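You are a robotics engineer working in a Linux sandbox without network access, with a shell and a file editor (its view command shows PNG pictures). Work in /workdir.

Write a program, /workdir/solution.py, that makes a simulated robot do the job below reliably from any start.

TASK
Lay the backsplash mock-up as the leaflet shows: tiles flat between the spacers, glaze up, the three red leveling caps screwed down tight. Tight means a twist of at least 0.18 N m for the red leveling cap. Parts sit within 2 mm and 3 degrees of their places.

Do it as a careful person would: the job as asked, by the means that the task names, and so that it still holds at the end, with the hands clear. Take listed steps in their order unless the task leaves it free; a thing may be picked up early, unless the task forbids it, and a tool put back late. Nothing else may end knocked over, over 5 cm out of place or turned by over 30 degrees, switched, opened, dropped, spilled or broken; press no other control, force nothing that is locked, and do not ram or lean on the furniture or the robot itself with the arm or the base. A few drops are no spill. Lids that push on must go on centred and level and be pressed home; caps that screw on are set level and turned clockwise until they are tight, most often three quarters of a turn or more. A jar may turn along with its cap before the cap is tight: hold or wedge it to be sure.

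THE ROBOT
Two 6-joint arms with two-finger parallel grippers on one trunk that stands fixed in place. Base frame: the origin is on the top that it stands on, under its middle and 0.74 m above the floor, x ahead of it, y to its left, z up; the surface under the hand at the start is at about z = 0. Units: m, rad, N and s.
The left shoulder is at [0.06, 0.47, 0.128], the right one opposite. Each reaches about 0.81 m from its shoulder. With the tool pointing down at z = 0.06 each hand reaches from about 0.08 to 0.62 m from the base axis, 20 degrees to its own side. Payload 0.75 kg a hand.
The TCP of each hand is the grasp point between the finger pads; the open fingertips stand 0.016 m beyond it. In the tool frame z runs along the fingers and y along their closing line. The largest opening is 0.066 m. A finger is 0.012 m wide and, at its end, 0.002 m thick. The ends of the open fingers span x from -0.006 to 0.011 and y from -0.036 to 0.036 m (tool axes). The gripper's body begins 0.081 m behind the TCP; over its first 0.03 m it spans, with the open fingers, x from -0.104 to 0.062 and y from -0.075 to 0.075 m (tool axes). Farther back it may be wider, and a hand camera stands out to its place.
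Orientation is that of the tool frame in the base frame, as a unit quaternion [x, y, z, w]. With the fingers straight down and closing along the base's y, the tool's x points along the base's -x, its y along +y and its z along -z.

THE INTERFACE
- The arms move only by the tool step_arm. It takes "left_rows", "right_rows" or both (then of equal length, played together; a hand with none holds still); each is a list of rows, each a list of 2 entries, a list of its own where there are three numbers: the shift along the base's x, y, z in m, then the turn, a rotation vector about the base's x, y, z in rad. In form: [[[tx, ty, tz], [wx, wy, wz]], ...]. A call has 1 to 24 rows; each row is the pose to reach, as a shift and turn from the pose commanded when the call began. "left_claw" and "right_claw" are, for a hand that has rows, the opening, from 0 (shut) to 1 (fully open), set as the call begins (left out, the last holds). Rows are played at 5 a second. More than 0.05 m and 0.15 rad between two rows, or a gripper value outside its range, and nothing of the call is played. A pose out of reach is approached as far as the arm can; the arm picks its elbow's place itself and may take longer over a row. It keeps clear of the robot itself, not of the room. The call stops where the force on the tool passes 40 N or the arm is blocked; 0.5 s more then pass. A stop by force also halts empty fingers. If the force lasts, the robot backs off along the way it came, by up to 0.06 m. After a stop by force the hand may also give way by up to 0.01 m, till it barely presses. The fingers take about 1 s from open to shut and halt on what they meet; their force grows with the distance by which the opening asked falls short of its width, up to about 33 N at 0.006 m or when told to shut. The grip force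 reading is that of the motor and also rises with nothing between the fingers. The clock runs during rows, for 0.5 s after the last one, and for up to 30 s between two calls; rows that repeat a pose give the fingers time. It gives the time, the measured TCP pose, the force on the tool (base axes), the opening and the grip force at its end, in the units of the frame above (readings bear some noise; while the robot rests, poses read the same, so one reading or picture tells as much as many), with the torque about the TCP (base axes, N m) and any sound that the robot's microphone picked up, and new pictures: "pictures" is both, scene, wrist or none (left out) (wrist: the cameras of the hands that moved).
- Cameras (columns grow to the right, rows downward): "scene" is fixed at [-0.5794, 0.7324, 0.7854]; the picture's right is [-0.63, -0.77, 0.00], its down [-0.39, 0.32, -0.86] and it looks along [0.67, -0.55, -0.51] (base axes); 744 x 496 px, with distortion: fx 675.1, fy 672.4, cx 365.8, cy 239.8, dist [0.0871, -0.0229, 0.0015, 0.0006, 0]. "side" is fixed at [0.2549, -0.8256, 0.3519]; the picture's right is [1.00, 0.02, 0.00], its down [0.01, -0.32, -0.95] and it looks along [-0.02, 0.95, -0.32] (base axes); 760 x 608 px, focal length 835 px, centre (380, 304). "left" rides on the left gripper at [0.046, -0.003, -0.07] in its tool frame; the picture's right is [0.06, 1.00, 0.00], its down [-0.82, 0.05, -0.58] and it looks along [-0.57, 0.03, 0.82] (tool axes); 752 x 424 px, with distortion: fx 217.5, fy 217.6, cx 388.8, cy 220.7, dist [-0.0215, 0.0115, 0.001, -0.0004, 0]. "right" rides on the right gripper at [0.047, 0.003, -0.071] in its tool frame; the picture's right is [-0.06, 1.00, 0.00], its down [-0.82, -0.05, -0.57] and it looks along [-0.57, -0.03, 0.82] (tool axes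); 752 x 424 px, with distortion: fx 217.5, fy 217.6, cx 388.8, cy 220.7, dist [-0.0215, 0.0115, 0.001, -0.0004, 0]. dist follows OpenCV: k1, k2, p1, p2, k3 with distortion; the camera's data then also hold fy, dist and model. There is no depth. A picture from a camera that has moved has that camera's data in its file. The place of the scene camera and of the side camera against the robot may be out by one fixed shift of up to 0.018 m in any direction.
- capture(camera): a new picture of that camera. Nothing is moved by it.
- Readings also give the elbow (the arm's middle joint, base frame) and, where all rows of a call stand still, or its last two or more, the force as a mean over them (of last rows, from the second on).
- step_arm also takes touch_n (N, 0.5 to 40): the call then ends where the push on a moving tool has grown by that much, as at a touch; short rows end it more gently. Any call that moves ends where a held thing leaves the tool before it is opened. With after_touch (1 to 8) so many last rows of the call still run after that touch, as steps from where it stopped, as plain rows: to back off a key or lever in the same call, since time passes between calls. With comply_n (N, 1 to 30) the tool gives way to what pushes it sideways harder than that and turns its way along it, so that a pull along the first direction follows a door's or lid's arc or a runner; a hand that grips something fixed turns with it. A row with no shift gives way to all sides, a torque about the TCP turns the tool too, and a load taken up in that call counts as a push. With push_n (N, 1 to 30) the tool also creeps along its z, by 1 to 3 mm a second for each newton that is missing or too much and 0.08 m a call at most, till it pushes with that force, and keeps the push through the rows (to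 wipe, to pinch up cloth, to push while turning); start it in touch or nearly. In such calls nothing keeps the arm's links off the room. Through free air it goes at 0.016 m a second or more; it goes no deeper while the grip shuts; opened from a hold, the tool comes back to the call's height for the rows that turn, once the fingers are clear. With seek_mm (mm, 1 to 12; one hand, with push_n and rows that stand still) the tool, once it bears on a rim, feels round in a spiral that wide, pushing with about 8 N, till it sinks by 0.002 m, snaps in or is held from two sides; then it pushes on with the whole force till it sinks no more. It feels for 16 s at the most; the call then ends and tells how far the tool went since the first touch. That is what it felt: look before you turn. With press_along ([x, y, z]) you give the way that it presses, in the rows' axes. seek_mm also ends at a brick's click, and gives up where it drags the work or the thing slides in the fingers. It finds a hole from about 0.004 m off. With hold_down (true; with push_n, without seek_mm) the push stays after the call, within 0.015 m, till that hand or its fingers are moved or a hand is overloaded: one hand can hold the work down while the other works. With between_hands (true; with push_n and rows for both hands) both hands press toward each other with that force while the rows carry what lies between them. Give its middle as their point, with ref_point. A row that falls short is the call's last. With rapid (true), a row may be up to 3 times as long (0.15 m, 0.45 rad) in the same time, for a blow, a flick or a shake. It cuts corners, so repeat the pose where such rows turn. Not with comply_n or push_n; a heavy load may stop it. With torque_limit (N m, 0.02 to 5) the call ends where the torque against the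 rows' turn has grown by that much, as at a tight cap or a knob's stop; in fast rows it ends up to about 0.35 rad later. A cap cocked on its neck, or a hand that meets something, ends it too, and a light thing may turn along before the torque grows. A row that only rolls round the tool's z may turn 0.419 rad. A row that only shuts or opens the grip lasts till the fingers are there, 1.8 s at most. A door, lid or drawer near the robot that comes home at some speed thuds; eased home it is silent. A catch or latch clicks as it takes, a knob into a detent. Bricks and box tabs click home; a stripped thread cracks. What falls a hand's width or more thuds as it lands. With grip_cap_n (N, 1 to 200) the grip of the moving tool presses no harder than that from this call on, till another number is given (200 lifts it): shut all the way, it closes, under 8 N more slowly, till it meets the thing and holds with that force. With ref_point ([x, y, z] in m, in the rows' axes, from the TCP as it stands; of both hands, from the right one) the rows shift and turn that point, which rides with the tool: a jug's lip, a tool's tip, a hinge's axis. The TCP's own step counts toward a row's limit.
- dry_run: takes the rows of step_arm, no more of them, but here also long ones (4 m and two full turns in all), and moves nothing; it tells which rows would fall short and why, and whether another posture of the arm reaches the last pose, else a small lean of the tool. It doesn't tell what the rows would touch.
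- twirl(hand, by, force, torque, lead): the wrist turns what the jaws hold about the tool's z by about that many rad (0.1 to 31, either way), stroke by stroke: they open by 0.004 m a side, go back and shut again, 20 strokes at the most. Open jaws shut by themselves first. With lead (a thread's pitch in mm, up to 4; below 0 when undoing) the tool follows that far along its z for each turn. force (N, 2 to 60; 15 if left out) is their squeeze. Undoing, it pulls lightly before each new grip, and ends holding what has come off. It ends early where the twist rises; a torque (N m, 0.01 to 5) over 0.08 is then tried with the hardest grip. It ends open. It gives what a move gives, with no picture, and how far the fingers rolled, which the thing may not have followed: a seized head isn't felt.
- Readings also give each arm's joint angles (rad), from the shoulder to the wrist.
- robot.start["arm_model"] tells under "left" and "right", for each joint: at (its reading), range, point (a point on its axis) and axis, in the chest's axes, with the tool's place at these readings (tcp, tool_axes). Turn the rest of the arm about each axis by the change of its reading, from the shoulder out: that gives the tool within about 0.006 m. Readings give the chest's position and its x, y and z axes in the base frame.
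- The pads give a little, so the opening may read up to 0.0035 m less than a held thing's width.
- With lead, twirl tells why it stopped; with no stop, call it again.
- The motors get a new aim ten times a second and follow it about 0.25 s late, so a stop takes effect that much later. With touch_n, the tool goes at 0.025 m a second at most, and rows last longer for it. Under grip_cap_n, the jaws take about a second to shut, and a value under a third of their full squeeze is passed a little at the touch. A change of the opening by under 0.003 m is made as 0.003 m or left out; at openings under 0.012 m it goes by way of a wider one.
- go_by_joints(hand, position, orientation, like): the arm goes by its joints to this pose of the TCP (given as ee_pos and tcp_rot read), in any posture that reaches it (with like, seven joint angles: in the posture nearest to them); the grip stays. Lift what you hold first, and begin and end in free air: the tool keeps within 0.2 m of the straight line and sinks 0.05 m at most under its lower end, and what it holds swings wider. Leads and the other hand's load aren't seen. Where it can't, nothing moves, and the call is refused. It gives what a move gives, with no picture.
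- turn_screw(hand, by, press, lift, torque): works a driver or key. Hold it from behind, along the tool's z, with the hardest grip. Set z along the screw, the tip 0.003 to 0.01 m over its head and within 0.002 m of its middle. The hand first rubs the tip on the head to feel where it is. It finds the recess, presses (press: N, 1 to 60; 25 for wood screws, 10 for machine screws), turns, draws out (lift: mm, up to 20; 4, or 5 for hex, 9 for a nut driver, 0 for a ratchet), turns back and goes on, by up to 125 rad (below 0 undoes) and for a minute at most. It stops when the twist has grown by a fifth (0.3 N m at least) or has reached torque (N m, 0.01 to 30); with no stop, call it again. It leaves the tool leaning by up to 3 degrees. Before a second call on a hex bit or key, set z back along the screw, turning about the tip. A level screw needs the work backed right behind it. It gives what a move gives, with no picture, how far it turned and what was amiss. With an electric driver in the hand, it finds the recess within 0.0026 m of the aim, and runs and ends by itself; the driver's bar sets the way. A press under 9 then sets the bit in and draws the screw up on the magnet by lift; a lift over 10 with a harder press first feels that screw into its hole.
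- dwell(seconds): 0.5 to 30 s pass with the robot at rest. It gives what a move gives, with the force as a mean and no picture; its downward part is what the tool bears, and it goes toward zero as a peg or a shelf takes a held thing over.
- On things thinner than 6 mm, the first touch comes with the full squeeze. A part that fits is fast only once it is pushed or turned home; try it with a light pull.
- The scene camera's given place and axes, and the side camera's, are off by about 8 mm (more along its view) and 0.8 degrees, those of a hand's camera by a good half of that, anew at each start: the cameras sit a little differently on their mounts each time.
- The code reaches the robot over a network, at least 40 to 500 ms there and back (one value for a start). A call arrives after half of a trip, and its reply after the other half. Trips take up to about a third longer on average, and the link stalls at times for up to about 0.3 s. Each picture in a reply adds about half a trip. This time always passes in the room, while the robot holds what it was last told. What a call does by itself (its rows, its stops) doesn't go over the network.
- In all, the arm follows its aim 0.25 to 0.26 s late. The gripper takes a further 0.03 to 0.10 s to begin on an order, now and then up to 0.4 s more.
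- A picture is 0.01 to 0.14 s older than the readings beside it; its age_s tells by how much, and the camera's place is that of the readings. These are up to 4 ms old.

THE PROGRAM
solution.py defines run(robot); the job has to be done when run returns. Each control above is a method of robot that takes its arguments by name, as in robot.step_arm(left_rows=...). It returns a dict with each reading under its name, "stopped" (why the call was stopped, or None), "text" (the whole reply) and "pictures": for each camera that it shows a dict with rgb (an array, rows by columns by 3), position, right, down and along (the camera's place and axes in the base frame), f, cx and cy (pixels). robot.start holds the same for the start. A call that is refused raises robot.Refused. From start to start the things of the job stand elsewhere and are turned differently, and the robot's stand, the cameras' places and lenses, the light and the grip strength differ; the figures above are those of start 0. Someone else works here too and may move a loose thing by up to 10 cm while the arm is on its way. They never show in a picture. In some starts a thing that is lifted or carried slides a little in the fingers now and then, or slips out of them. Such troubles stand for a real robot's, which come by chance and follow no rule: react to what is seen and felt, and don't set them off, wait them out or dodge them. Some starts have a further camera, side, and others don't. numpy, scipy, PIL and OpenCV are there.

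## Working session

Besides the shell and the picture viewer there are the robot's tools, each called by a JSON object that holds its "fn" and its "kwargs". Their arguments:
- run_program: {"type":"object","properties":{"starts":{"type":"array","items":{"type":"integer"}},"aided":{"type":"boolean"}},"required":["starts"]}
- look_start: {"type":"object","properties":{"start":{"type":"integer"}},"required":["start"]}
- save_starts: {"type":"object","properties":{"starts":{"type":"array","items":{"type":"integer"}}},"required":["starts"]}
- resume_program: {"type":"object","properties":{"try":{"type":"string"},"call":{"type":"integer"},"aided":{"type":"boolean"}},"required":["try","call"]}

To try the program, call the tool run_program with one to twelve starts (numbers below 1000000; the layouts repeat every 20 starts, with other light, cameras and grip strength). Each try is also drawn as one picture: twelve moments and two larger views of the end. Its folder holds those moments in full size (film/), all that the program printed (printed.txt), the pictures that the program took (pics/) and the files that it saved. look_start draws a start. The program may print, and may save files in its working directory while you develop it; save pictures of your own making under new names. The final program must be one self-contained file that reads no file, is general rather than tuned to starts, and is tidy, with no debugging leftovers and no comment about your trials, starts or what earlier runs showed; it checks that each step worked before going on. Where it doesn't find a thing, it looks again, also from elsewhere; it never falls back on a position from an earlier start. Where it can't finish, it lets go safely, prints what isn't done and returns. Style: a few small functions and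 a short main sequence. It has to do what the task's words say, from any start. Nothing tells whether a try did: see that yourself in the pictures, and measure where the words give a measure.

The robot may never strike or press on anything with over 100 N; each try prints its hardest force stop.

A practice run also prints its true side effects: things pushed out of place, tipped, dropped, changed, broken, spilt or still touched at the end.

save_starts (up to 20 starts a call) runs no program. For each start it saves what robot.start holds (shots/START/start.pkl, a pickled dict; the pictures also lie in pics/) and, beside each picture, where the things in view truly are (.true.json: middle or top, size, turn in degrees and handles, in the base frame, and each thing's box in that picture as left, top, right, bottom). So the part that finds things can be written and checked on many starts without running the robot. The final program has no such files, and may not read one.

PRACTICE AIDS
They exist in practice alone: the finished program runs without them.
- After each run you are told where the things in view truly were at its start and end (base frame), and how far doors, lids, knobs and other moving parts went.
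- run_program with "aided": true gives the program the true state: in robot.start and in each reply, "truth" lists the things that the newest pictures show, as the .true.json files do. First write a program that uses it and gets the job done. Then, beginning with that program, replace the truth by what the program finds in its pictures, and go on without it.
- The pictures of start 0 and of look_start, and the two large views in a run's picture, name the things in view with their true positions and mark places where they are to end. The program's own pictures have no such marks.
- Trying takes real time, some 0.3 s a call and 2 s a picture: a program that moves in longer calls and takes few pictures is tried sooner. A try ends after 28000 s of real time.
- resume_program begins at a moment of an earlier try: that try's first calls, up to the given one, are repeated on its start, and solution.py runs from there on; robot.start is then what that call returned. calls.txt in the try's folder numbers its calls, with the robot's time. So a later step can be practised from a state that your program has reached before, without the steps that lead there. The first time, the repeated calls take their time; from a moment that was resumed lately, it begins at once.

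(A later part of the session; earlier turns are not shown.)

```bash
cd /workdir; cat dev/p2.py; cat dev/dbg.py
```

```text
# ---------------------------------------------------------------- the hands

DOWN = np.diag([-1.0, 1, -1, 1])
SLACK = np.array([2.5, 12, 4, 2, 2, 2]) / 1000
FULL_OPENING = 66.0
EASY_STRETCH, FULL_STRETCH = 588, 600


class Trouble(Exception):
    """A step that did not work."""


def above(frame, height):
    return flat(z=height) @ frame


def levelled(frame):
    return flat(*frame[:3, 3], yaw_of(frame))


def gap(target, frame):
    """Shift and turn, in the base's axes, from a frame to a target."""
    return np.r_[(target - frame)[:3, 3], turn_of(target @ inv(frame))]


def camera_of(picture):
    axes = Rotation.from_matrix(np.array([picture[axis] for axis in ("right", "down", "along")]).T)
    return pose(axes.as_rotvec(), np.array(picture["position"]) * 1000)


class Hand:
    """One arm: its readings, what its camera has shown of their errors, and its moves."""

    def __init__(self, robot, side):
        self.robot, self.side = robot, side
        self.update(robot.start)
        self.model = robot.start["arm_model"][side]
        self.shoulder = np.array(self.model["point"][0][:2]) * 1000
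        self.lean, self.drop, self.lag = np.zeros(3), 0.0, np.zeros(6)
        self.mount = self.nominal_mount = inv(self.reading) @ camera_of(robot.start["pictures"][side])
        self.board = self.load = None

    def update(self, state):
        self.state = state
        self.reading = pose(Rotation.from_quat(self.read("tcp_rot")).as_rotvec(), self.read("ee_pos") * 1000)

    def read(self, name):
        return np.array(self.state[f"{self.side}_{name}"])

    @property
    def opening(self):
        return float(self.read("opening")) * 1000

    @property
    def pose(self):
        """The reading, corrected for the lean and the height error seen so far."""
        frame = self.reading.copy()
        frame[:3, :3] = pose(moved(flat(yaw=self.bearing(frame)), self.lean))[:3, :3] @ frame[:3, :3]
        return above(frame, -self.drop)

    def bearing(self, frame):
        return np.arctan2(*(frame[:2, 3] - self.shoulder)[::-1])

    def roll(self, frame):
        """The wrist's roll for a tool pose: 0 with the camera toward the shoulder."""
        return wrap(yaw_of(frame @ DOWN) - self.bearing(frame))

    def stretch(self, frame):
        """How far the wrist is from the shoulder at a tool pose."""
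        return norm(moved(frame, (0, 0, -200)) - (*self.shoulder, 128))

    def jacobian(self):
        frame, columns = np.eye(4), []
        for axis, point, zero, angle in zip(*(self.model[key] for key in ("axis", "point", "at")), self.read("joint angles")):
            if any(axis):
                point = np.array(point) * 1000
                columns.append((frame[:3, :3] @ axis, moved(frame, point)))
                frame = frame @ pose(np.multiply(axis, angle - zero), point) @ pose(shift=-point)
        tcp = moved(frame, np.array(self.model["tcp"]) * 1000)
        return np.array([np.r_[np.cross(axis, tcp - point), axis] for axis, point in columns]).T

    def play(self, rows, opening=None, **options):
        """Play rows of shift and turn, and keep track of how far friction holds each joint back."""
        before = self.reading
        orders = {f"{self.side}_rows": [[list(row[:3] / 1000), list(row[3:])] for row in np.array(rows, float)]}
        if opening is not None:
            orders[f"{self.side}_claw"] = opening / FULL_OPENING
        self.update(self.robot.step_arm(**orders, **options))
        missed = gap(pose(rows[-1][3:]) @ before, self.reading)
        missed[:3] = rows[-1][:3] - (self.reading - before)[:3, 3]
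        self.lag = np.clip(self.lag + np.linalg.lstsq(self.jacobian(), missed, rcond=None)[0], -SLACK, SLACK)
        return self.state["stopped"]

    def travel(self, target, pace=40, **options):
        """Go straight to a pose, rolling the wrist the way that its range allows."""
        start = self.pose
        spin = self.roll(target) - self.roll(start) + wrap(self.bearing(target) - self.bearing(start))
        shift, tilt = (target - start)[:3, 3], turn_of(target @ inv(flat(yaw=spin) @ start))
        count = int(1.25 * max(norm(shift) / pace, (abs(spin) + norm(tilt)) / 0.145)) + 1
        share = np.linspace(0, 1, count + 1)
        share -= np.sin(2 * np.pi * share) / (8 * np.pi)
        turns = [pose(tilt * part) @ flat(yaw=spin * part) for part in share]
        for first in range(0, count, 18):
            rows = [np.r_[shift * (share[i] - share[first]), turn_of(turns[i] @ turns[first].T)]
                    for i in range(first + 1, min(first + 18, count) + 1)]
            if self.play(rows, **options):
                raise Trouble(f"the {self.side} arm was stopped: {self.state['stopped']}")

    def nudge(self, step, pace=8, **options):
        """Make a small step, taking up each joint's slack in the way that it has to turn."""
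        jacobian = self.jacobian()
        joints = np.linalg.lstsq(jacobian, step, rcond=None)[0]
        needed = abs(joints) * norm(jacobian * np.array([1, 1, 1, 50, 50, 50])[:, None], axis=0) > 0.4
        slack = jacobian @ ((np.sign(joints) * SLACK - self.lag) * needed)
        count = int(max(norm(step[:3]) / pace, norm(step[3:]) / 0.06)) + 1
        return self.play([slack + step * (i + 1) / count for i in range(count)], **options)

    def settle(self, target, within=1.0, tries=6):
        """Nudge the tool till it is at a pose; tells the miss that is left, in mm."""
        for attempt in range(tries + 1):
            step = gap(target, self.pose)
            miss = max(norm(step[:2]), abs(step[2]), 80 * norm(step[3:]))
            if miss < within * (1 + 0.1 * attempt) or attempt == tries or self.nudge(step):
                return miss

    def reach(self, target, within=2.0, pace=40):
        """Go to a pose in free air, or as near to it as the arm's length allows."""
        while self.stretch(target) > FULL_STRETCH - 2:
            target = flat(*moved(flat(yaw=self.bearing(target)), (-1, 0, 0))) @ target
        if norm(gap(target, self.pose) / (1, 1, 1, 0.005, 0.005, 0.005)) > 30:
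            self.travel(target, pace)
        return self.settle(target, within)

    def rise(self, z):
        """Lift the tool straight up to a height, if it is lower."""
        if self.pose[2, 3] < z - 5:
            self.nudge(np.r_[0, 0, z - self.pose[2, 3], 0, 0, 0], pace=14)

    def jaws(self, opening, **options):
        self.play(np.zeros((3, 6)), opening, **options)

    def look(self):
        picture = self.robot.capture(camera=self.side)["pictures"][self.side]
        self.reading = camera_of(picture) @ inv(self.nominal_mount)
        view = View(picture, self.pose @ self.mount)
        view.hide_fingers(self.mount, self.opening)
        return view

    def calibrate(self):
        """Find how the camera sits on the hand, from the fingers at two openings."""
        shots = []
        for opening in (30, FULL_OPENING):
            self.jaws(opening)
            shots.insert(0, (View(self.robot.capture(camera=self.side)["pictures"][self.side]), self.opening))
        result = fit_mount(shots, self.nominal_mount)
        if result.share > 0.8:
            self.mount = result.frame
        return result.share > 0.8

    def note_board(self, view, board):
        """Take over the board's pose, and correct the hand's lean and height, since the board lies level."""
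        seen = inv(view.camera) @ board
        self.lean += moved(flat(yaw=-self.bearing(self.reading)), np.cross(board[:3, 2], (0, 0, 1)))
        self.drop += (self.pose @ self.mount @ seen)[2, 3] - BED_Z
        view.camera = self.pose @ self.mount
        self.board = levelled(view.camera @ seen)

    def park(self):
        self.rise(140)
        self.travel(flat(280, np.sign(self.shoulder[1]) * 295, 230) @ DOWN, 48)


# ======== dev logging (not part of the final file)
import pickle, os, time
np.set_printoptions(suppress=True, linewidth=200, precision=1, floatmode='fixed')
os.makedirs('dbg', exist_ok=True)
_N = [0]; _LOG = []; _T = [0]
def say(*a): print('[%.0f]' % _T[0], *a, flush=True)
def six(T): return np.r_[T[:3, 3], np.degrees(turn_of(T @ flat(yaw=-yaw_of(T))))[:2], np.degrees(yaw_of(T))]
_look, _update, _fb, _fp = Hand.look, Hand.update, fit_board, fit_part
def _u(self, state):
    _T[0] = state['t']; _update(self, state)
    if state.get('stopped'): say('STOP', self.side, state['stopped'])
    t = state.get('text', '')
    for w in ('thud', 'click', 'crack', 'sound', 'heard'):
        if w in t: say('SOUND', t[max(0, t.find(w) - 60):t.find(w) + 80].replace('\n', ' | ')); break
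Hand.update = _u
class _Cap:
    def __init__(s, robot): s.r = robot; s.last = None; s.calls = 0
    def __getattr__(s, k):
        a = getattr(s.r, k)
        if not callable(a): return a
        def f(*x, **y):
            s.calls += 1; s.last = a(*x, **y); return s.last
        return f
def _l(self):
    v = _look(self); _N[0] += 1; v.n = _N[0]; r = self.robot.last; p = dict(r['pictures'][self.side])
    v.im = cv2.resize((v.rgb[:, :, ::-1] * (0.7 + 0.3 * v.free[..., None])).clip(0, 255).astype(np.uint8), None, fx=1.5, fy=1.5, interpolation=cv2.INTER_CUBIC)
    cv2.imwrite('dbg/%03d.jpg' % v.n, v.im); p['rgb'] = cv2.imencode('.png', p['rgb'])[1]
    v.truth = r.get('truth')
    v.log = dict(n=v.n, side=self.side, pic=p, reading=self.reading, pose=self.pose, mount=self.mount, opening=self.opening, truth=v.truth, fits=[], call=self.robot.calls, t=_T[0]); _LOG.append(v.log)
    return v
Hand.look = _l
def _draw(v, T, e, col):
    for u in v.pixels(moved(inv(v.camera) @ T, e[:, :3])):
        cv2.circle(v.im, tuple(np.round(((u + .5) * 1.5 - .5) * 16).astype(int)), 12, col, -1, cv2.LINE_AA, 4)
    cv2.imwrite('dbg/%03d.jpg' % v.n, v.im)
def fit_board(view, guess, laid, others, doubt):
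    r = _fb(view, guess, laid, others, doubt); view.log['fits'].append(('board', view.camera, guess, [(k.name, f) for k, f in laid], [(k.name, f) for k, f in others], doubt, tuple(r)))
    _draw(view, r.frame, board_edges(moved(inv(r.frame), view.camera[:3, 3])), (0, 0, 255))
    say(' #%d c%d board' % (view.n, view.log['call']), six(r.frame), 'd', six(inv(guess) @ r.frame), 'h%d %.2f' % (r.hits, r.share)); return r
def fit_part(view, kind, guess, doubt, others=(), lifted=False):
    r = _fp(view, kind, guess, doubt, others, lifted); view.log['fits'].append((kind.name, view.camera, guess, [(k.name, f) for k, f in others], doubt, lifted, tuple(r)))
    if r.share > .5 or len(view.log['fits']) < 2:
        _draw(view, r.frame, part_edges(kind, moved(inv(r.frame), view.camera[:3, 3]), lifted), (255, 0, 0) if kind is not CAP else (255, 255, 0))
        say(' #%d c%d' % (view.n, view.log['call']), kind.name, six(r.frame), 'd', six(inv(guess) @ r.frame), 'h%d %.2f' % (r.hits, r.share))
    return r
def truth_on_board(view):
    if not view.truth: return
    th = view.truth['things'] if isinstance(view.truth, dict) else view.truth
    b = [t for t in th if 'backer' in t['name']]
    if not b: return
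    B = flat(*np.array(b[0]["centre"][:2]) * 1000, 30, b[0]['yaw'] * DEG) @ flat(0, 4.75)
    for t in th:
        if 'tile' in t['name'][-4:] or 'cap' in t['name']:
            p = moved(inv(B), np.array(t['centre']) * 1000)
            if abs(p[0]) < 140 and abs(p[1]) < 110: say('   truth', t['name'], p, wrap((t['yaw'] - b[0]['yaw']) * DEG, np.pi) / DEG // .1 / 10, t.get('tilt'))
_run = run
def run(robot):
    t0 = time.time()
    try: _run(_Cap(robot))
    finally:
        pickle.dump(_LOG, open('log.pkl', 'wb')); say('real', round(time.time() - t0), 'cpu', round(time.process_time()))
```

```bash
cd /workdir; cat dev/p3.py
```

```text
# ---------------------------------------------------------------- choosing grips and places

Load = namedtuple("Load", "kind hold origin")
CARRY_Z = 88


def grip_on(kind):
    """The tool's pose in a part's frame. Long tiles are held off their middle, clear of the straps."""
    along, depth = (0, 16) if kind is CAP else (3.7, 7) if kind is HALF else (-22, 7)
    return flat(along, 0, TIP - depth) @ DOWN


def turns_of(kind):
    """The turns that leave a part looking the same."""
    count = 12 if kind is CAP else 4 if kind is HALF else 2
    return [flat(yaw=2 * np.pi * i / count) for i in range(count)]


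def top_points(kind, frame, step=4):
    points = grid(*(np.linspace(-size / 2, size / 2, size // step + 1) for size in (kind.length, kind.width)), [0])
    return moved(frame, points[norm(points, axis=1) < 14] if kind is CAP else points)


def obstacles(board, laid, others=()):
    """Points on the tops of the straps, of the laid parts and of other things, in the base frame."""
    straps = [(x + dx, y, STRAP_TOP) for x, y in STRAPS for dx in (-4.5, 0, 4.5)]
    parts = [(kind, board @ frame) for kind, frame in laid] + list(others)
    return np.vstack([moved(board, straps)] + [top_points(kind, frame) for kind, frame in parts])


def clearance(tool, opening, points):
    """How far the fingers stay from those of the points that are above their tips."""
    x, y, z = moved(inv(tool), points).T
    up = TIP - z
    beside = np.maximum(-1 - 0.38 * up - x, x - 8.5 - 0.2 * up)
    outside = abs(y) - opening / 2 - 2.5 - 0.45 * up
    return np.min(np.maximum(beside, outside)[up > -0.5], initial=99)


def awkwardness(hand, tool, opening=FULL_OPENING, points=np.zeros((0, 3))):
    """A cost for a tool pose; from 100 on the hand cannot use it."""
    stretch, roll = hand.stretch(above(tool, 25)), abs(hand.roll(tool))
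    room = clearance(tool, opening, points)
    housing = moved(tool, [(-104, 75, -90), (-104, -75, -90)])[:, 0].max()
    return (100 * (stretch > FULL_STRETCH) + 100 * (roll > 160 * DEG) + 100 * (room < 1)
            + max(0, stretch - 500) / 5 + roll + 3 * np.clip(8 - room, 0, 8) + np.clip(housing - 470, 0, 80) / 3)


def best_turn(hand, kind, frame, opening=FULL_OPENING, points=np.zeros((0, 3))):
    """The turn of a part that suits the hand best, and its cost."""
    costs = [awkwardness(hand, frame @ turn @ grip_on(kind), opening, points) for turn in turns_of(kind)]
    return turns_of(kind)[int(np.argmin(costs))], min(costs)


def resting_height(kind, spot, laid):
    """The height at which a part lies level and steady at a spot of the field, or None."""
    points = moved(spot, grid(*(np.arange(-size / 2 - 3, size / 2 + 3.1, 1.5) for size in (kind.length, kind.width)), [0]))
    supports = [(box, RIM) for box in SPACERS + TRIM] + [((x, y, 10, 7), 99) for x, y in STRAPS]
    supports += [((*frame[:2, 3], other.length / 2, other.width / 2), frame[2, 3]) for other, frame in laid]
    heights = np.max([height * (abs(points[:, :2] - box[:2]) <= box[2:]).all(1) for box, height in supports], 0)
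    local = moved(inv(spot), points)[:, :2]
    under = (abs(local) < (kind.length / 2 - 3, kind.width / 2 - 3)).all(1)
    if kind is CAP:
        under = norm(local, axis=1) < 16
    bearing = local[under & (heights == heights.max())].astype(np.float32)
    steady = len(bearing) > 2 and cv2.pointPolygonTest(cv2.convexHull(bearing), (0, 0), True) > 8
    return heights.max() if steady and heights.max() <= WHITE.height else None


def relay_spot(hands, kind, laid):
    """A place on the board, in its frame, where one hand can leave a part for the other."""
    points = [obstacles(hand.board, laid) for hand in hands]
    spots = [flat(x, y, 10 + kind.height, yaw) for x, y, yaw in grid(range(-96, 97, 8), range(-64, 65, 8), (0, np.pi / 2))]
    spots.sort(key=lambda spot: max(hand.stretch(hand.board @ spot @ DOWN) for hand in hands))
    for spot in spots[:500]:
        height = resting_height(kind, spot, laid)
        if height is not None:
            spot[2, 3] = height + kind.height
            if all(best_turn(hand, kind, hand.board @ spot, FULL_OPENING + 6, tops)[1] < 100 for hand, tops in zip(hands, points)):
                return spot
    raise Trouble(f"there is no place to pass the {kind.name} from hand to hand")


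# ---------------------------------------------------------------- finding things

def has_colour(view, kind, frame):
    """Whether the face of a part at this pose has the part's colour."""
    points = top_points(kind, frame @ np.diag([0.8, 0.8, 1, 1]))
    colours, free = view.sample(view.pixels(moved(inv(view.camera), points))[None])
    if free.mean() < 0.5:
        return False
    red, green, blue = colours[free > 0].T
    if kind is CAP:
        return np.mean(red > 1.4 * green) > 0.5
    if kind is WHITE:
        return np.mean(green > 1.15 * red) < 0.15 and np.percentile(blue, 75) > np.median(view.rgb[view.free > 0][:, 2]) + 10
    return np.mean(green > 1.15 * red) > 0.3


def parts_in(view, kind, around, heights, known):
    """The parts of a kind that a picture shows, apart from the known ones."""
    found = []
    for z in heights:
        rough = search_caps(view, around, z + kind.height) if kind is CAP else search_tiles(view, kind, around, z + kind.height)
        for guess in rough[:8]:
            if len(distinct(known + found + [guess], 12)) > len(distinct(known + found, 12)):
                result = fit_part(view, kind, guess, spread(1.5, 3, 4, 6))
                if result.share > 0.8 and result.hits > 30 and has_colour(view, kind, result.frame):
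                    found.append(result.frame)
    return distinct(found)


def find_board(hand, laid):
    """Look for the board from above it, from one place after another."""
    hand.rise(140)
    side = np.sign(hand.shoulder[1])
    for x, y, z, yaw in ((260, 20, 230, 0), (310, 50, 220, 0), (200, 0, 240, 0), (300, 90, 230, -1.3)):
        hand.travel(flat(x, side * y, z, side * yaw) @ DOWN, 48)
        if hand.mount is hand.nominal_mount and not hand.calibrate():
            continue
        view = hand.look()
        held = [(hand.load.kind, hand.pose @ hand.load.hold)] if hand.load else []
        rough = search_board(view, (320, 0))
        fits = [fit_board(view, guess, laid, held, spread(4, 3, 8, 12))
                for guess in (rough, rough @ flat(0, 2 * OUTLINE[1], 0, np.pi))]
        worse, best = sorted(fits, key=lambda result: result.hits)
        if best.share > 0.55 and best.hits > max(250, 1.08 * worse.hits):
            return hand.note_board(view, best.frame)
    raise Trouble("the board is not to be seen")


def find_part(hands, kind, laid, board_first):
    """Look for a loose part: the hand that found it, its pose, and the things seen near it."""
    home, away = hands if kind.length > HALF.length else hands[::-1]
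    carrier = [(home, x, y) for x, y in ((280, 295), (350, 260), (210, 330), (300, 400))]
    board = [(hand, 270, 60) for hand in (home, away)]
    for hand, x, y in (board + carrier if board_first else carrier + board) + [(away, 280, 280)]:
        make_way(hands, hand)
        around = (x + 50, y * np.sign(hand.shoulder[1]))
        hand.rise(140)
        hand.travel(flat(x, around[1], 230) @ DOWN, 48)
        view = hand.look()
        known = [hand.board @ frame for _, frame in laid]
        heights = (BED_Z + 6, 10) if y < 100 else (14, BED_Z + 6)
        found = parts_in(view, kind, around, heights[:1], known) or parts_in(view, kind, around, heights[1:], known)
        found = [frame for frame in found if best_turn(hand, kind, frame)[1] < 100]
        if y < 100 and board_first:
            found = [frame for frame in found if abs(frame[1, 3]) < 220]
        if found:
            frame = min(found, key=lambda frame: abs(frame[1, 3]))
            others = [(other, near) for other in (HALF, CAP) if kind in (HALF, CAP)
                      for near in parts_in(view, other, around, heights[:1], known + [frame])]
            return hand, frame, others + [(kind, near) for near in found if near is not frame]
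    raise Trouble(f"no loose {kind.name} is to be seen")


def make_way(hands, worker):
    for hand in hands:
        if hand is not worker and abs(hand.pose[1, 3]) < 280:
            hand.park()


def check_hold(hand, view):
    """Measure how the part sits in the fingers."""
    kind, hold, origin = hand.load
    if not (20 if kind is CAP else 44) < hand.opening < (31 if kind is CAP else 51):
        raise Trouble(f"the {kind.name} is not in the fingers")
    result = fit_part(view, kind, hand.pose @ hold, np.array([2 * DEG, 3 * DEG, 1.5 * DEG, 2, 0.7, 1.5]), lifted=True)
    if result.share < 0.4:
        raise Trouble(f"the {kind.name} has slipped in the fingers")
    hand.load = Load(kind, inv(hand.pose) @ result.frame, origin)
    say('hold', six(inv(hand.load.hold @ grip_on(kind))), hand.opening)


def check_board(hand, view, laid, others):
    """Measure the board's pose again; tells whether it still is where it was."""
    result = fit_board(view, hand.board, laid, others, spread(1.5, 1.5, 4, 4))
    if result.share > 0.45 and result.hits > 80:
        hand.note_board(view, result.frame)
        return True
    return False


# ---------------------------------------------------------------- handling parts

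def pick(hand, kind, frame, laid, others=()):
    """Take a part off its place and lift it."""
    turn, cost = best_turn(hand, kind, frame, FULL_OPENING, obstacles(hand.board, laid, others))
    frame = frame @ turn
    say('pick', hand.side, kind.name, cost)
    for height, doubt in ((70, spread(1.5, 2, 5, 4)), (22, spread(1.5, 1.5, 2, 2))):
        hand.reach(frame @ flat(z=height) @ grip_on(kind), 2 if height < 50 else 4)
        view = hand.look()
        result = fit_part(view, kind, frame, doubt)
        if result.share < 0.6 or not has_colour(view, kind, result.frame):
            raise Trouble(f"the {kind.name} is not where it was seen")
        frame = result.frame
    hand.settle(frame @ flat(z=10) @ grip_on(kind), 2)
    miss = hand.settle(frame @ grip_on(kind))
    say('miss', miss, gap(frame @ grip_on(kind), hand.pose)[:3])
    if miss > 3:
        raise Trouble(f"the fingers do not get down beside the {kind.name}")
    hold = inv(hand.pose) @ frame
    hold[1, 3] = 0
    hand.load = Load(kind, hold, hand.pose)
    hand.jaws(0)
    hand.rise(hand.pose[2, 3] + 14)
    check_hold(hand, hand.look())
    hand.rise(CARRY_Z + kind.height + grip_on(kind)[2, 3])


def tool_for(hand, place):
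    """The tool pose that puts the held part at a place given in the board's frame."""
    return hand.board @ place @ inv(hand.load.hold)


def hover(hand, place, bottoms, laid):
    """Bring the held part over a place, with its bottom at each height in turn, and look each time."""
    for bottom in bottoms:
        raised = above(place, bottom + hand.load.kind.height - place[2, 3])
        hand.reach(tool_for(hand, raised), 2 if bottom < 50 else 4, 30)
        view = hand.look()
        check_hold(hand, view)
        if not check_board(hand, view, laid, [(hand.load.kind, hand.pose @ hand.load.hold)]):
            raise Trouble("the board is not where it was")


def release(hand, lift=35):
    hand.jaws(min(FULL_OPENING, hand.opening + 8))
    hand.load = None
    hand.rise(hand.pose[2, 3] + lift)


def pass_on(hands, giver, laid):
    """Leave the held part on the board and take it up with the other hand."""
    kind, taker = giver.load.kind, hands[giver is hands[0]]
    spot = relay_spot(hands, kind, laid)
    say('relay', six(spot))
    place = spot @ best_turn(giver, kind, giver.board @ spot, FULL_OPENING, obstacles(giver.board, laid))[0]
    hover(giver, place, (CARRY_Z - BED_Z, spot[2, 3] - kind.height + 12), laid)
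    giver.settle(tool_for(giver, above(place, 0.5)))
    release(giver)
    giver.jaws(FULL_OPENING)
    giver.park()
    turn = best_turn(taker, kind, taker.board @ spot, FULL_OPENING, obstacles(taker.board, laid))[0]
    taker.reach(above(taker.board @ spot @ turn @ grip_on(kind), 75), 4)
    check_board(taker, taker.look(), laid, [(kind, taker.board @ spot)])
    pick(taker, kind, taker.board @ spot, laid)
    return taker


# ---------------------------------------------------------------- laying tiles

def landing(kind, slot):
    """Where a tile is let go: off its slot to the open sides, so that it can be drawn home against the spacers."""
    x, y = slot[:2, 3]
    off = (3 * np.sign(x), 3 * np.sign(y)) if kind is WHITE else (7 * np.sign(x), -2.5) if kind is HALF else (0, 0)
    return flat(*off, RIM + (1 if y > 0 else 3.5)) @ slot


def thread_between_straps(hand, slot, turn, laid):
    """The accent tile fits between its straps with 1 mm to spare: lower it askew, then straighten it."""
    askew = flat(5, -2.1, 0, 6 * DEG) @ slot @ turn
    hover(hand, askew, (CARRY_Z - BED_Z, STRAP_TOP + 7), laid)
    for bottom, within in ((39, 0.9), (30, 1.2), (14, 1.5)):
        miss = hand.settle(tool_for(hand, above(askew, bottom)), within, 4)
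        say('thread', miss, six(inv(hand.board) @ hand.pose @ hand.load.hold))
        if miss > 4:
            raise Trouble("the accent tile does not go down between the straps")
    for step in (flat(5, -0.7, 14, 2 * DEG), flat(5, 0, 14, -1.5 * DEG), flat(0, 0, 14, -1.5 * DEG), flat(0, 0, 12)):
        hand.settle(tool_for(hand, step @ slot @ turn), 1, 2)
        say('thread', six(inv(hand.board) @ hand.pose @ hand.load.hold), hand.read('contact_force'))


def draw_home(hand, kind, slot, turn, off):
    """Press the shut fingertips on a tile that lies off its slot by so much, and drag it in, one way after the other."""
    way = -np.sign(off) * (abs(off) > 0.6)
    spot = np.r_[way * ((12, 2) if kind.length > HALF.length else (4, 3)) + off, RIM]
    press = hand.board @ flat(*spot) @ slot @ turn @ flat(3.7, 0, TIP) @ DOWN
    hand.jaws(0)
    hand.settle(above(press, 10), 2.5)
    hand.settle(above(press, 1), 1.5, 2)
    hand.play(np.zeros((6, 6)), push_n=3)
    for axis in ((0, 1) if kind is WHITE else (1, 0)):
        if way[axis]:
            far = abs(off[axis]) + 11
            stations = np.r_[np.linspace(0, far, 8)[1:], far, far, far - 3, far - 6]
            hand.play([np.r_[hand.board[:3, axis] * way[axis] * length, 0, 0, 0] for length in stations], push_n=3)
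            say('dragged', moved(inv(hand.board @ slot), moved(hand.pose, (3.7, 0, TIP))), 'from', spot, hand.read('contact_force'))
    hand.rise(hand.pose[2, 3] + 30)


def tile_error(hand, kind, slot, turn, laid):
    """How a tile lies against its slot: a pose in the slot's frame."""
    hand.jaws(FULL_OPENING)
    hand.reach(above(hand.board @ slot @ turn @ grip_on(kind), 45), 5)
    view = hand.look()
    if not check_board(hand, view, laid, [(kind, hand.board @ slot)]):
        raise Trouble("the board is not where it was")
    fits = [fit_part(view, kind, hand.board @ above(slot, up), spread(4, 1.5, 1.5, 2)) for up in (0, 3)]
    best = max(fits, key=lambda result: result.hits)
    truth_on_board(view)
    if best.share < 0.5:
        raise Trouble(f"the {kind.name} does not lie at its slot")
    return inv(hand.board @ slot) @ best.frame


def lay_tile(hand, slot, laid):
    kind = hand.load.kind
    place = landing(kind, slot)
    turn = best_turn(hand, kind, hand.board @ place, 56, obstacles(hand.board, []))[0]
    if kind is ACCENT:
        thread_between_straps(hand, slot, turn, laid)
    else:
        hover(hand, place @ turn, (CARRY_Z - BED_Z, 40 if slot[1, 3] <= 0 else 20), laid)
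        hand.settle(tool_for(hand, above(place @ turn, 8)), 1.5)
    miss = hand.settle(tool_for(hand, place @ turn), 1, 2 if kind is ACCENT else 6)
    say('miss', miss, six(inv(hand.board @ slot) @ hand.pose @ hand.load.hold @ inv(turn)))
    if miss > 4:
        raise Trouble(f"the {kind.name} does not get down to its slot")
    off = (inv(hand.board @ slot) @ hand.pose @ hand.load.hold)[:2, 3]
    release(hand, 22)
    for attempt in range(5):
        if attempt or kind is not ACCENT:
            draw_home(hand, kind, slot, turn, off)
        error = tile_error(hand, kind, slot, turn, laid)
        say('in slot', six(error))
        rise = np.abs(error[2, :2]) @ (kind.length / 2, kind.width / 2) + error[2, 3]
        if rise < 3 and abs(error[:2, 3]).max() < 1.6:
            return
        off = error[:2, 3] + 25 * error[2, :2]
    raise Trouble(f"the {kind.name} does not settle between its spacers")


# ---------------------------------------------------------------- screwing caps on

def screw_cap(hand, slot, laid):
    place = slot @ best_turn(hand, CAP, hand.board @ slot)[0]
    hover(hand, place, (CARRY_Z - BED_Z, STRAP_TOP + 8), laid)

    def bottom():
        return (inv(hand.board) @ hand.pose @ hand.load.hold)[2, 3] - CAP.height
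    def rep(tag):
        say(tag, six(inv(hand.board @ place) @ hand.pose @ hand.load.hold), 'bottom %.1f' % bottom(), hand.read('contact_force'), hand.read('moment') * 10, hand.opening)
    hand.settle(tool_for(hand, above(place, STRAP_TOP + 3 - 10)), 0.9); rep('over')
    hand.settle(tool_for(hand, above(place, STRAP_TOP - 7 - 10)), 1.5, 2); rep('on')
    hand.play(np.zeros((10, 6)), push_n=4); rep('pushed')
    truth_on_board(hand.look())
    for i in range(3):
        hand.update(hand.robot.twirl(hand=hand.side, by=12, force=20, torque=0.25, lead=2)); rep('twirled')
        say({k: v for k, v in hand.state.items() if not k.startswith(('left', 'right', 'chest', 'text', 'truth', 'pictures'))}, hand.state['text'][:400], '...', hand.state['text'][-400:])
        truth_on_board(hand.look())
        if hand.state['stopped']:
            break
    release(hand, 45)
    hand.jaws(FULL_OPENING)


# ---------------------------------------------------------------- the job

STEPS = [[(WHITE, flat(x, 51, 10)) for x in (-51, 51)],
         [(ACCENT, flat(0, 0, 10))],
         [(HALF, flat(x, 0, 10)) for x in (-76.5, 76.5)],
         [(WHITE, flat(x, -51, 10)) for x in (-51, 51)],
         [(CAP, flat(x, y, 10 + CAP.height)) for x, y in STRAPS]]


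def effort(hand, kind, slot):
    """How far a hand has to stretch to bring a part to a slot."""
    return min(hand.stretch(above(hand.board @ slot @ turn @ grip_on(kind), 30)) for turn in turns_of(kind))


def put_back(hand):
    """Return a held part to where it was taken, and get the hand clear."""
    if hand.load and hand.opening > 10:
        hand.rise(CARRY_Z + hand.load.kind.height + 10)
        hand.reach(above(hand.load.origin, 70), 4, 30)
        hand.settle(above(hand.load.origin, 10), 2)
        hand.settle(above(hand.load.origin, 1), 1.5, 3)
        release(hand)
    hand.load = None
    hand.rise(110)
    hand.jaws(FULL_OPENING)


def install(hands, kind, slot, laid):
    """Fetch a part and fit it at its slot; tells whether that worked."""
    for attempt in range(3):
        try:
            hand, frame, others = find_part(hands, kind, laid, attempt > 0)
            pick(hand, kind, frame, laid, others)
            if effort(hand, kind, slot) > max(EASY_STRETCH, min(effort(each, kind, slot) for each in hands)):
                hand = pass_on(hands, hand, laid)
            (screw_cap if kind is CAP else lay_tile)(hand, slot, laid)
            laid.append((kind, slot))
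            return True
        except Trouble as trouble:
            say("TROUBLE", trouble)
            for hand in hands:
                put_back(hand)
    return False


def run(robot):
    hands, laid = [Hand(robot, "left"), Hand(robot, "right")], []
    for hand in hands[::-1]:
        make_way(hands, hand)
        find_board(hand, laid)
    for step in STEPS:
        source = hands[step[0][0].length <= HALF.length]
        for kind, slot in sorted(step, key=lambda item: -effort(source, *item)):
            say('=====', kind.name, slot[:2, 3], [effort(hand, kind, slot) for hand in hands])
            if not install(hands, kind, slot, laid):
                print("not done")
                return
    for hand in hands:
        hand.park()
```

```bash
cd /workdir; ls runs; ls runs/009_start17 runs/009_start17/film; cat runs/009_start17/printed.txt | cut -c1-220
```

```text
002_start1
003_start1
004_start0
005_start0
006_start0
007_start10
007_start16
008_start16
009_start0
009_start16
009_start17
009_start5
runs/009_start17:
calls.txt
dbg
film
film.png
log.pkl
pics
printed.txt
solution.py

runs/009_start17/film:
00_0s.png
01_29s.png
02_46s.png
03_70s.png
04_98s.png
05_118s.png
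06_146s.png
07_174s.png
08_216s.png
09_267s.png
10_313s.png
11_371s.png
[8]  #1 c7 board [297.6 -35.0  29.6   0.3  -2.6 -20.2] d [-2.6  0.1 -0.4  1.2 -2.3  0.8] h593 0.82
[8]  #1 c7 board [294.3 -44.1  29.4   0.5  -2.6 159.8] d [ 2.4  0.1 -0.6 -1.4  2.2  0.8] h342 0.47
[19]  #2 c14 board [289.6 -32.9  26.4   1.9   0.3 -24.9] d [-1.9 -1.8 -3.6  1.6  1.0 -0.9] h568 0.84
[19]  #2 c14 board [285.7 -41.1  26.2   1.6   0.4 155.1] d [ 2.0  1.4 -3.8 -1.3 -1.0 -0.9] h342 0.48
[19] ===== white tile [51.0 51.0] [np.float64(571.2820551961346), np.float64(565.8572608306507)]
[24]  #3 c16 white tile [430.7 313.1  25.8   0.3  -0.2  86.8] d [ 0.8  3.2  1.8 -0.2 -0.4  1.8] h192 1.00
[24]  #3 c16 white tile [259.4 191.3  25.9  -0.5  -0.1  86.6] d [ 2.6  1.3  1.9 -0.1  0.5  1.6] h192 1.00
[24]  #3 c16 white tile [267.1 322.9  26.3  -0.1   0.2  86.6] d [0.3 1.1 2.3 0.2 0.1 1.6] h192 1.00
[24]  #3 c16 white tile [340.9 186.8  26.8  -0.1   0.3  86.6] d [-0.2 -0.9  2.8  0.3  0.1 -3.4] h152 1.00
[24]  #3 c16 white tile [260.7 213.8  25.8   0.2  -0.0  86.8] d [  0.0   2.3   1.8  -0.1  -0.2 -13.2] h125 0.65
[24] pick left white tile 0.8827280227052192
[30]  #4 c19 white tile [351.7 193.3  26.9  -0.4   0.4 -93.6] d [-7.2 10.4  0.2 -0.1 -0.3 -0.2] h191 0.99
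[35]  #5 c24 white tile [350.5 194.2  26.8  -0.6  -0.1 -93.6] d [-0.8 -1.3 -0.1  0.6 -0.2 -0.1] h192 1.00
[44] miss 1.2391169638585067 [-0.3  1.2 -0.4]
[47]  #6 c35 white tile [349.9 195.6  39.8  -0.4  -0.1 -94.2] d [-0.0 -0.0 -0.0 -0.1  0.2 -0.1] h163 0.88
[47] hold [-1.2 -0.1 -0.3 -0.2 -0.3 -0.2] 47.4
[56]  #7 c41 white tile [364.1 -12.8  99.3  -0.5  -0.5 -25.5] d [-0.0  0.1 -0.5 -0.2 -0.5 -0.2] h139 0.75
[56] hold [-1.3 -0.4 -1.0 -0.4  0.3 -0.5] 47.4
[56]  #7 c41 board [293.1 -30.0  30.5  -0.3   0.1 -24.9] d [-1.7  9.7  0.5 -0.3 -0.0 -0.0] h232 0.89
[58]  #8 c43 white tile [365.7  -2.9  62.5   1.1   0.6 -24.5] d [-0.3 -0.4  1.1  0.4  0.9  0.4] h136 0.74
[58] hold [-1.5  0.2  0.4 -0.0 -0.7 -0.1] 47.4
[58]  #8 c43 board [291.8 -29.2  30.0  -0.1   0.2 -24.9] d [-1.5 -0.3  0.0 -0.2  0.1 -0.0] h137 0.79
[62] miss 1.1859235313617802 [ 2.2  3.6  7.2  0.0 -0.1  0.3]
[77] dragged [-16.6   3.2   6.3] from [-9.8  1.6  5.0] [-4.5  7.0 -1.3]
[80] dragged [-12.1  -5.7   2.7] from [-9.8  1.6  5.0] [ 3.4 -5.2 11.6]
[85]  #9 c60 board [292.0 -29.9  29.8  -0.0  -0.2 -25.0] d [ 0.5 -0.7 -0.2  0.1 -0.2 -0.1] h274 0.79
[85]  #9 c60 white tile [360.3  -2.7  43.2   5.7  -2.3 -25.0] d [-0.5  2.6  3.2  6.1  0.3  0.0] h168 0.88
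[85]  #9 c60 white tile [360.2  -2.7  43.3   5.8  -2.3 -25.0] d [-0.5  2.6  0.3  6.2  0.4  0.0] h168 0.88
[85]    truth white field tile [50.3 54.9  8.0] 0.0 6
[85] in slot [-0.5  2.6  3.2  6.1  0.3  0.0]
[98] dragged [20.4 -1.9  1.2] from [11.4  3.2  5.0] [ 6.4 -9.7 10.0]
[101] dragged [22.6 -5.7  1.7] from [11.4  3.2  5.0] [ 5.6 -6.9 10.1]
[107]  #10 c72 board [292.3 -30.1  29.9   0.1  -0.0 -25.0] d [ 0.6  0.0 -0.1  0.1  0.0 -0.0] h293 0.81
[107]  #10 c72 white tile [359.8  -5.6  40.6   0.2   0.0 -25.0] d [-0.3 -0.1  0.6  0.2  0.1  0.0] h179 0.93
[107]  #10 c72 white tile [359.8  -5.6  40.7   0.2   0.1 -25.0] d [-0.3 -0.1 -2.3  0.1  0.2  0.0] h176 0.92
[107]    truth white field tile [51.3 52.0  5.0] 0.0 0
[107] in slot [-0.3 -0.1  0.6  0.2  0.1  0.0]
[107] ===== white tile [-51.0  51.0] [np.float64(486.91221581263306), np.float64(557.9860537602842)]
[112]  #11 c75 white tile [430.6 314.1  26.2   0.1  -0.0  86.4] d [ 1.8  3.5  2.2 -0.0 -0.1  1.4] h192 1.00
[112]  #11 c75 white tile [259.5 193.1  25.8  -0.9   0.3  86.4] d [2.3 1.3 1.8 0.2 0.9 1.4] h192 1.00
[112]  #11 c75 white tile [267.2 323.9  26.2   0.2   0.1  86.6] d [ 1.3  1.0  2.2  0.1 -0.2  1.6] h192 1.00
[112]  #11 c75 white tile [429.6 280.7  24.7   1.4  -0.0  87.9] d [ -3.3   0.4   0.7  -0.3  -1.4 -12.1] h122 0.64
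[112] pick left white tile 0.7296246697071154
[118]  #12 c78 white tile [269.4 190.3  26.6   0.1   0.1 -93.5] d [ 2.1 10.0  0.8  0.2  0.9  0.0] h192 1.00
[121]  #13 c81 white tile [269.8 191.3  26.5   0.1   0.1 -93.6] d [-1.0  0.4 -0.0 -0.0  0.0 -0.1] h188 0.98
[128] miss 0.6379419158301007 [ 0.4  0.5 -0.1]
[132]  #14 c90 white tile [268.1 193.4  39.4   0.1   0.4 -93.6] d [ 0.9  0.1  1.2  0.1 -0.4 -0.1] h158 0.86
[132] hold [ 0.3 -0.1  1.0  0.4  0.4 -0.1] 47.4
[140]  #15 c96 white tile [265.1  42.3  96.1   0.9   1.0 -24.8] d [-0.6 -0.5  1.0  0.4  0.7  0.2] h132 0.72
[140] hold [-0.2  0.5  2.2  0.8 -0.3  0.1] 47.4
[140]  #15 c96 board [288.9 -34.7  29.0   1.6  -0.7 -25.2] d [-1.2 -5.5 -1.0  1.7  0.0 -0.2] h215 0.59
[144]  #16 c99 white tile [262.7  36.5  56.6  -0.1  -0.9 -25.1] d [ 0.4  0.3 -0.9 -0.1 -0.6 -0.1] h153 0.83
[144] hold [0.1 0.1 1.1 0.6 0.3 0.0] 47.4
[144]  #16 c99 board [287.0 -41.1  30.8  -1.3   0.7 -25.1] d [ 0.9 -4.3  0.8 -1.5  0.1  0.2] h254 0.84
[147] miss 0.7988372407201965 [-2.6  2.7  6.9 -0.3 -0.3 -0.0]
[161] dragged [16.9 -3.3  1.4] from [9.4 0.7 5.0] [ 1.9 -3.5  9.8]
[164] dragged [19.2 -7.6  1.3] from [9.4 0.7 5.0] [ 1.6 -2.9  9.1]
[169]  #17 c114 board [288.7 -40.7  29.9  -0.1  -0.1 -25.1] d [ 1.2  0.1 -0.1 -0.1 -0.2 -0.0] h431 0.80
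[169]  #17 c114 white tile [264.1  27.2  40.3  -0.4  -0.1 -25.2] d [ 0.2 -0.0  0.3 -0.4 -0.3 -0.2] h163 0.85
[169]  #17 c114 white tile [262.8  26.7  43.9   1.6   2.1 -24.6] d [-0.8 -1.0  0.9  0.6  2.6  0.4] h141 0.74
[169]    truth white field tile [-50.8  50.7   5.0] 0.0 0
[169]    truth white field tile [51.3 52.0  5.0] 0.0 0
[169] in slot [ 0.2 -0.0  0.3 -0.4 -0.3 -0.2]
[169] ===== green accent tile [0.0 0.0] [np.float64(563.4904445213103), np.float64(510.86792042630054)]
[174]  #18 c117 green accent tile [349.9 319.1  24.8   0.1   0.8  86.5] d [-0.3  0.3  0.8  0.8 -0.0  1.5] h192 1.00
[174]  #18 c117 green accent tile [267.7 324.0  25.9  -0.1  -0.3  86.7] d [-0.6  0.6  1.9 -0.3  0.1  1.7] h120 0.63
[174]  #18 c117 green accent tile [430.7 314.4  26.6  -0.1   0.2  86.4] d [ 0.1 -0.6  2.6  0.2  0.1  1.4] h138 0.72
[174] pick left green accent tile 1.2152659467161988
[180]  #19 c121 green accent tile [342.8 324.9  27.1   0.3   0.6 -93.7] d [-5.3 -7.5  2.2  0.1  0.3 -0.2] h192 1.00
[183]  #20 c124 green accent tile [342.0 324.4  27.2   0.2   0.1 -93.6] d [ 0.5 -0.8  0.0  0.6 -0.1  0.1] h192 1.00
[188] miss 0.974986172435507 [-1.0  0.2  0.0]
[192]  #21 c131 green accent tile [340.9 324.9  38.8  -0.2   0.0 -94.1] d [ 0.6 -0.2  1.0  0.3 -0.2 -0.6] h162 0.88
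[192] hold [ 0.4  0.1  1.0  0.2  0.0 -0.4] 47.4
[198]  #22 c134 green accent tile [292.8 -41.6  99.2  -0.7   0.2 -19.4] d [-0.3  0.1 -0.2 -0.4 -0.4 -0.1] h143 0.78
[198] hold [ 0.1 -0.1  0.6 -0.2  0.5 -0.6] 47.4
[198]  #22 c134 board [297.1 -38.1  30.7   0.0   0.0 -25.0] d [6.7 5.8 0.7 0.0 0.1 0.0] h306 0.91
[206]  #23 c141 green accent tile [300.8 -42.6  86.3  -0.1  -0.3 -19.0] d [ 0.0 -0.0 -0.0  0.4 -0.1 -0.0] h140 0.77
[206] hold [ 0.1 -0.1  0.5  0.2  0.6 -0.6] 47.4
[206]  #23 c141 board [296.7 -37.2  29.9   0.0   0.1 -25.1] d [-0.8  0.7 -0.1 -0.0  0.1 -0.0] h295 0.92
[211] thread 0.7143870188501578 [ 5.3 -1.4 48.3  0.2  0.1  6.1]
[213] thread 0.867483166490109 [ 4.6 -3.0 39.3 -0.4 -0.1  5.8]
[216] thread 1.4129566676896914 [ 5.1 -1.7 25.4  0.2  0.1  6.3]
[219] thread [ 5.6 -1.0 22.6  0.1  0.1  2.0] [  5.2 -11.3  -1.0]
[220] thread [ 5.9  0.2 23.0 -0.3 -0.3 -0.8] [  5.6 -12.9  -2.9]
[222] thread [ 2.5  1.2 24.5 -0.4 -0.4 -1.2] [  8.0 -18.2  -4.9]
[225] thread [-4.6 -0.8 24.4  0.3  0.5 -1.0] [-3.2  9.7  1.0]
[227] miss 3.870198990451292 [-3.9 -1.1  5.0  0.4  0.6 -1.1]
[233]  #24 c163 board [296.1 -35.9  30.0   0.0   0.1 -25.3] d [-1.2  0.8  0.0 -0.1  0.1 -0.3] h333 0.77
[233]  #24 c163 green accent tile [293.5 -37.8  43.6  -4.5   4.3 -29.4] d [-1.7 -2.8  3.6 -6.0  2.0 -4.1] h182 0.95
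[233]  #24 c163 green accent tile [293.5 -37.8  43.6  -4.6   4.4 -29.4] d [-1.7 -2.8  0.6 -6.0  2.0 -4.1] h182 0.95
[233]    truth white field tile [-51.2  51.7   5.0] 0.0 0
[233]    truth white field tile [50.4 51.7  5.0] 0.0 0
[233]    truth green accent tile [-1.9 -2.2  9.0] -4.1 7
[233] in slot [-1.7 -2.8  3.6 -6.0  2.0 -4.1]
[246] dragged [9.5 6.7 8.3] from [ 9.7 -3.5  5.0] [-2.6  7.3 -0.3]
[249] dragged [18.7  1.1  3.8] from [ 9.7 -3.5  5.0] [  4.6 -11.1   8.9]
[255]  #25 c175 board [295.7 -36.3  29.8  -0.0  -0.1 -25.3] d [-0.3 -0.6 -0.2  0.0 -0.1  0.0] h363 0.81
[255]  #25 c175 green accent tile [293.7 -37.7  43.0  -4.6   3.8 -30.4] d [-1.1 -2.0  3.0 -5.8  1.5 -5.1] h187 0.97
[255]  #25 c175 green accent tile [293.7 -37.7  43.1  -4.7   3.9 -30.4] d [-1.1 -2.0  0.1 -5.9  1.6 -5.1] h187 0.97
[255]    truth white field tile [-51.2  51.7   5.0] 0.0 0
[255]    truth white field tile [50.4 51.7  5.0] 0.0 0
[255]    truth green accent tile [-1.9 -2.2  8.0] -5.0 7
[255] in slot [-1.1 -2.0  3.1 -5.9  1.6 -5.1]
[267] dragged [10.3  5.2  8.0] from [10.4 -2.6  5.0] [-4.4  9.0 -1.3]
[270] dragged [19.4  0.4  4.0] from [10.4 -2.6  5.0] [  4.5 -10.9  10.6]
[276]  #26 c187 board [295.7 -36.0  30.1  -0.0   0.0 -25.2] d [ 0.0  0.3  0.1 -0.0  0.0  0.1] h352 0.79
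[276]  #26 c187 green accent tile [293.9 -37.4  43.1  -4.8   3.9 -30.4] d [-1.2 -2.1  3.1 -6.0  1.5 -5.2] h184 0.96
[276]  #26 c187 green accent tile [293.8 -37.4  43.1  -4.8   4.0 -30.4] d [-1.2 -2.1  0.1 -6.1  1.6 -5.2] h184 0.96
[276]    truth white field tile [-51.2  51.7   5.0] 0.0 0
[276]    truth white field tile [50.4 51.7  5.0] 0.0 0
[276]    truth green accent tile [-1.9 -2.2  8.0] -5.0 7
[276] in slot [-1.2 -2.1  3.1 -6.1  1.6 -5.2]
[289] dragged [10.2  8.2  7.5] from [10.4 -2.8  5.0] [-4.3  9.3 -0.9]
[292] dragged [19.2  3.6  3.9] from [10.4 -2.8  5.0] [ 4.8 -8.9 10.2]
[298]  #27 c199 board [295.7 -36.0  30.0  -0.0   0.0 -25.3] d [-0.1 -0.0 -0.0 -0.0  0.0 -0.1] h361 0.81
[298]  #27 c199 green accent tile [293.7 -37.3  43.1  -4.7   3.9 -30.4] d [-1.2 -2.1  3.1 -5.9  1.6 -5.1] h183 0.96
[298]  #27 c199 green accent tile [293.7 -37.3  43.2  -4.7   4.0 -30.4] d [-1.2 -2.1  0.2 -6.0  1.6 -5.1] h184 0.96
[298]    truth white field tile [-51.2  51.7   5.0] 0.0 0
[298]    truth white field tile [50.4 51.7  5.0] 0.0 0
[298]    truth green accent tile [-1.9 -2.2  8.0] -5.0 7
[298] in slot [-1.2 -2.1  3.2 -6.0  1.6 -5.1]
[310] dragged [10.2  7.8  7.2] from [10.3 -2.7  5.0] [-3.5  9.3 -0.8]
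[313] dragged [19.1  2.8  4.0] from [10.3 -2.7  5.0] [ 4.0 -9.6  9.7]
[319]  #28 c210 board [295.9 -36.2  30.0  -0.0  -0.1 -25.3] d [ 0.2 -0.1 -0.0 -0.0 -0.1  0.0] h361 0.81
[319]  #28 c210 green accent tile [293.8 -37.5  43.1  -4.4   3.8 -30.3] d [-1.2 -2.1  3.1 -5.6  1.6 -5.0] h185 0.97
[319]  #28 c210 green accent tile [293.8 -37.5  43.2  -4.4   3.9 -30.3] d [-1.2 -2.1  0.2 -5.7  1.7 -5.0] h185 0.97
[319]    truth white field tile [-51.2  51.7   5.0] 0.0 0
[319]    truth white field tile [50.4 51.7  5.0] 0.0 0
[319]    truth green accent tile [-1.9 -2.2  8.0] -5.0 7
[319] in slot [-1.2 -2.1  3.1 -5.6  1.6 -5.0]
[319] TROUBLE the green accent tile does not settle between its spacers
[328]  #29 c216 green accent tile [283.9 -37.0  44.0  -1.2   3.3 149.5] d [-1.2  0.1 -2.0  2.6 -2.2 -0.5] h183 0.96
[328] pick left green accent tile 136.24304326056816
[332]  #30 c219 green accent tile [293.7 -39.2  43.1  -4.2   3.5 -30.4] d [ 9.6  3.1 -0.4 -2.8 -1.3 -0.0] h188 0.98
[334]  #31 c221 green accent tile [293.7 -37.5  43.3  -5.5   3.7 -30.6] d [-0.9  1.4  0.3 -1.2 -0.6 -0.2] h173 0.91
[341] STOP left stopped in row 1 (left hand): the force on the tool passed its limit at 40 N (the readings are from after the stop); the commanded pose is now the measured one
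[341] miss 7.804584672108746 [-1.6  1.7 -8.1]
[341] TROUBLE the fingers do not get down beside the green accent tile
[349]  #32 c232 green accent tile [284.5 -37.1  43.4  -1.4   3.1 149.6] d [-1.8  1.8 -2.6  2.8 -2.0 -0.4] h186 0.97
[349] pick left green accent tile 136.09784510604152
[353]  #33 c235 green accent tile [293.7 -38.8  43.4  -4.3   3.8 -30.4] d [ 8.8  3.1  0.5 -2.9 -0.9 -0.0] h186 0.97
[358]  #34 c240 green accent tile [293.5 -37.6  43.3  -5.6   3.8 -30.6] d [-0.8  0.9 -0.0 -1.1 -0.7 -0.3] h178 0.93
[366] STOP left stopped in row 1 (left hand): the force on the tool passed its limit at 45 N (the readings are from after the stop); the commanded pose is now the measured one
[366] miss 7.774953039477396 [-1.8 -0.3 -8.0]
[366] TROUBLE the fingers do not get down beside the green accent tile
not done
[370] real 488 cpu 11
```

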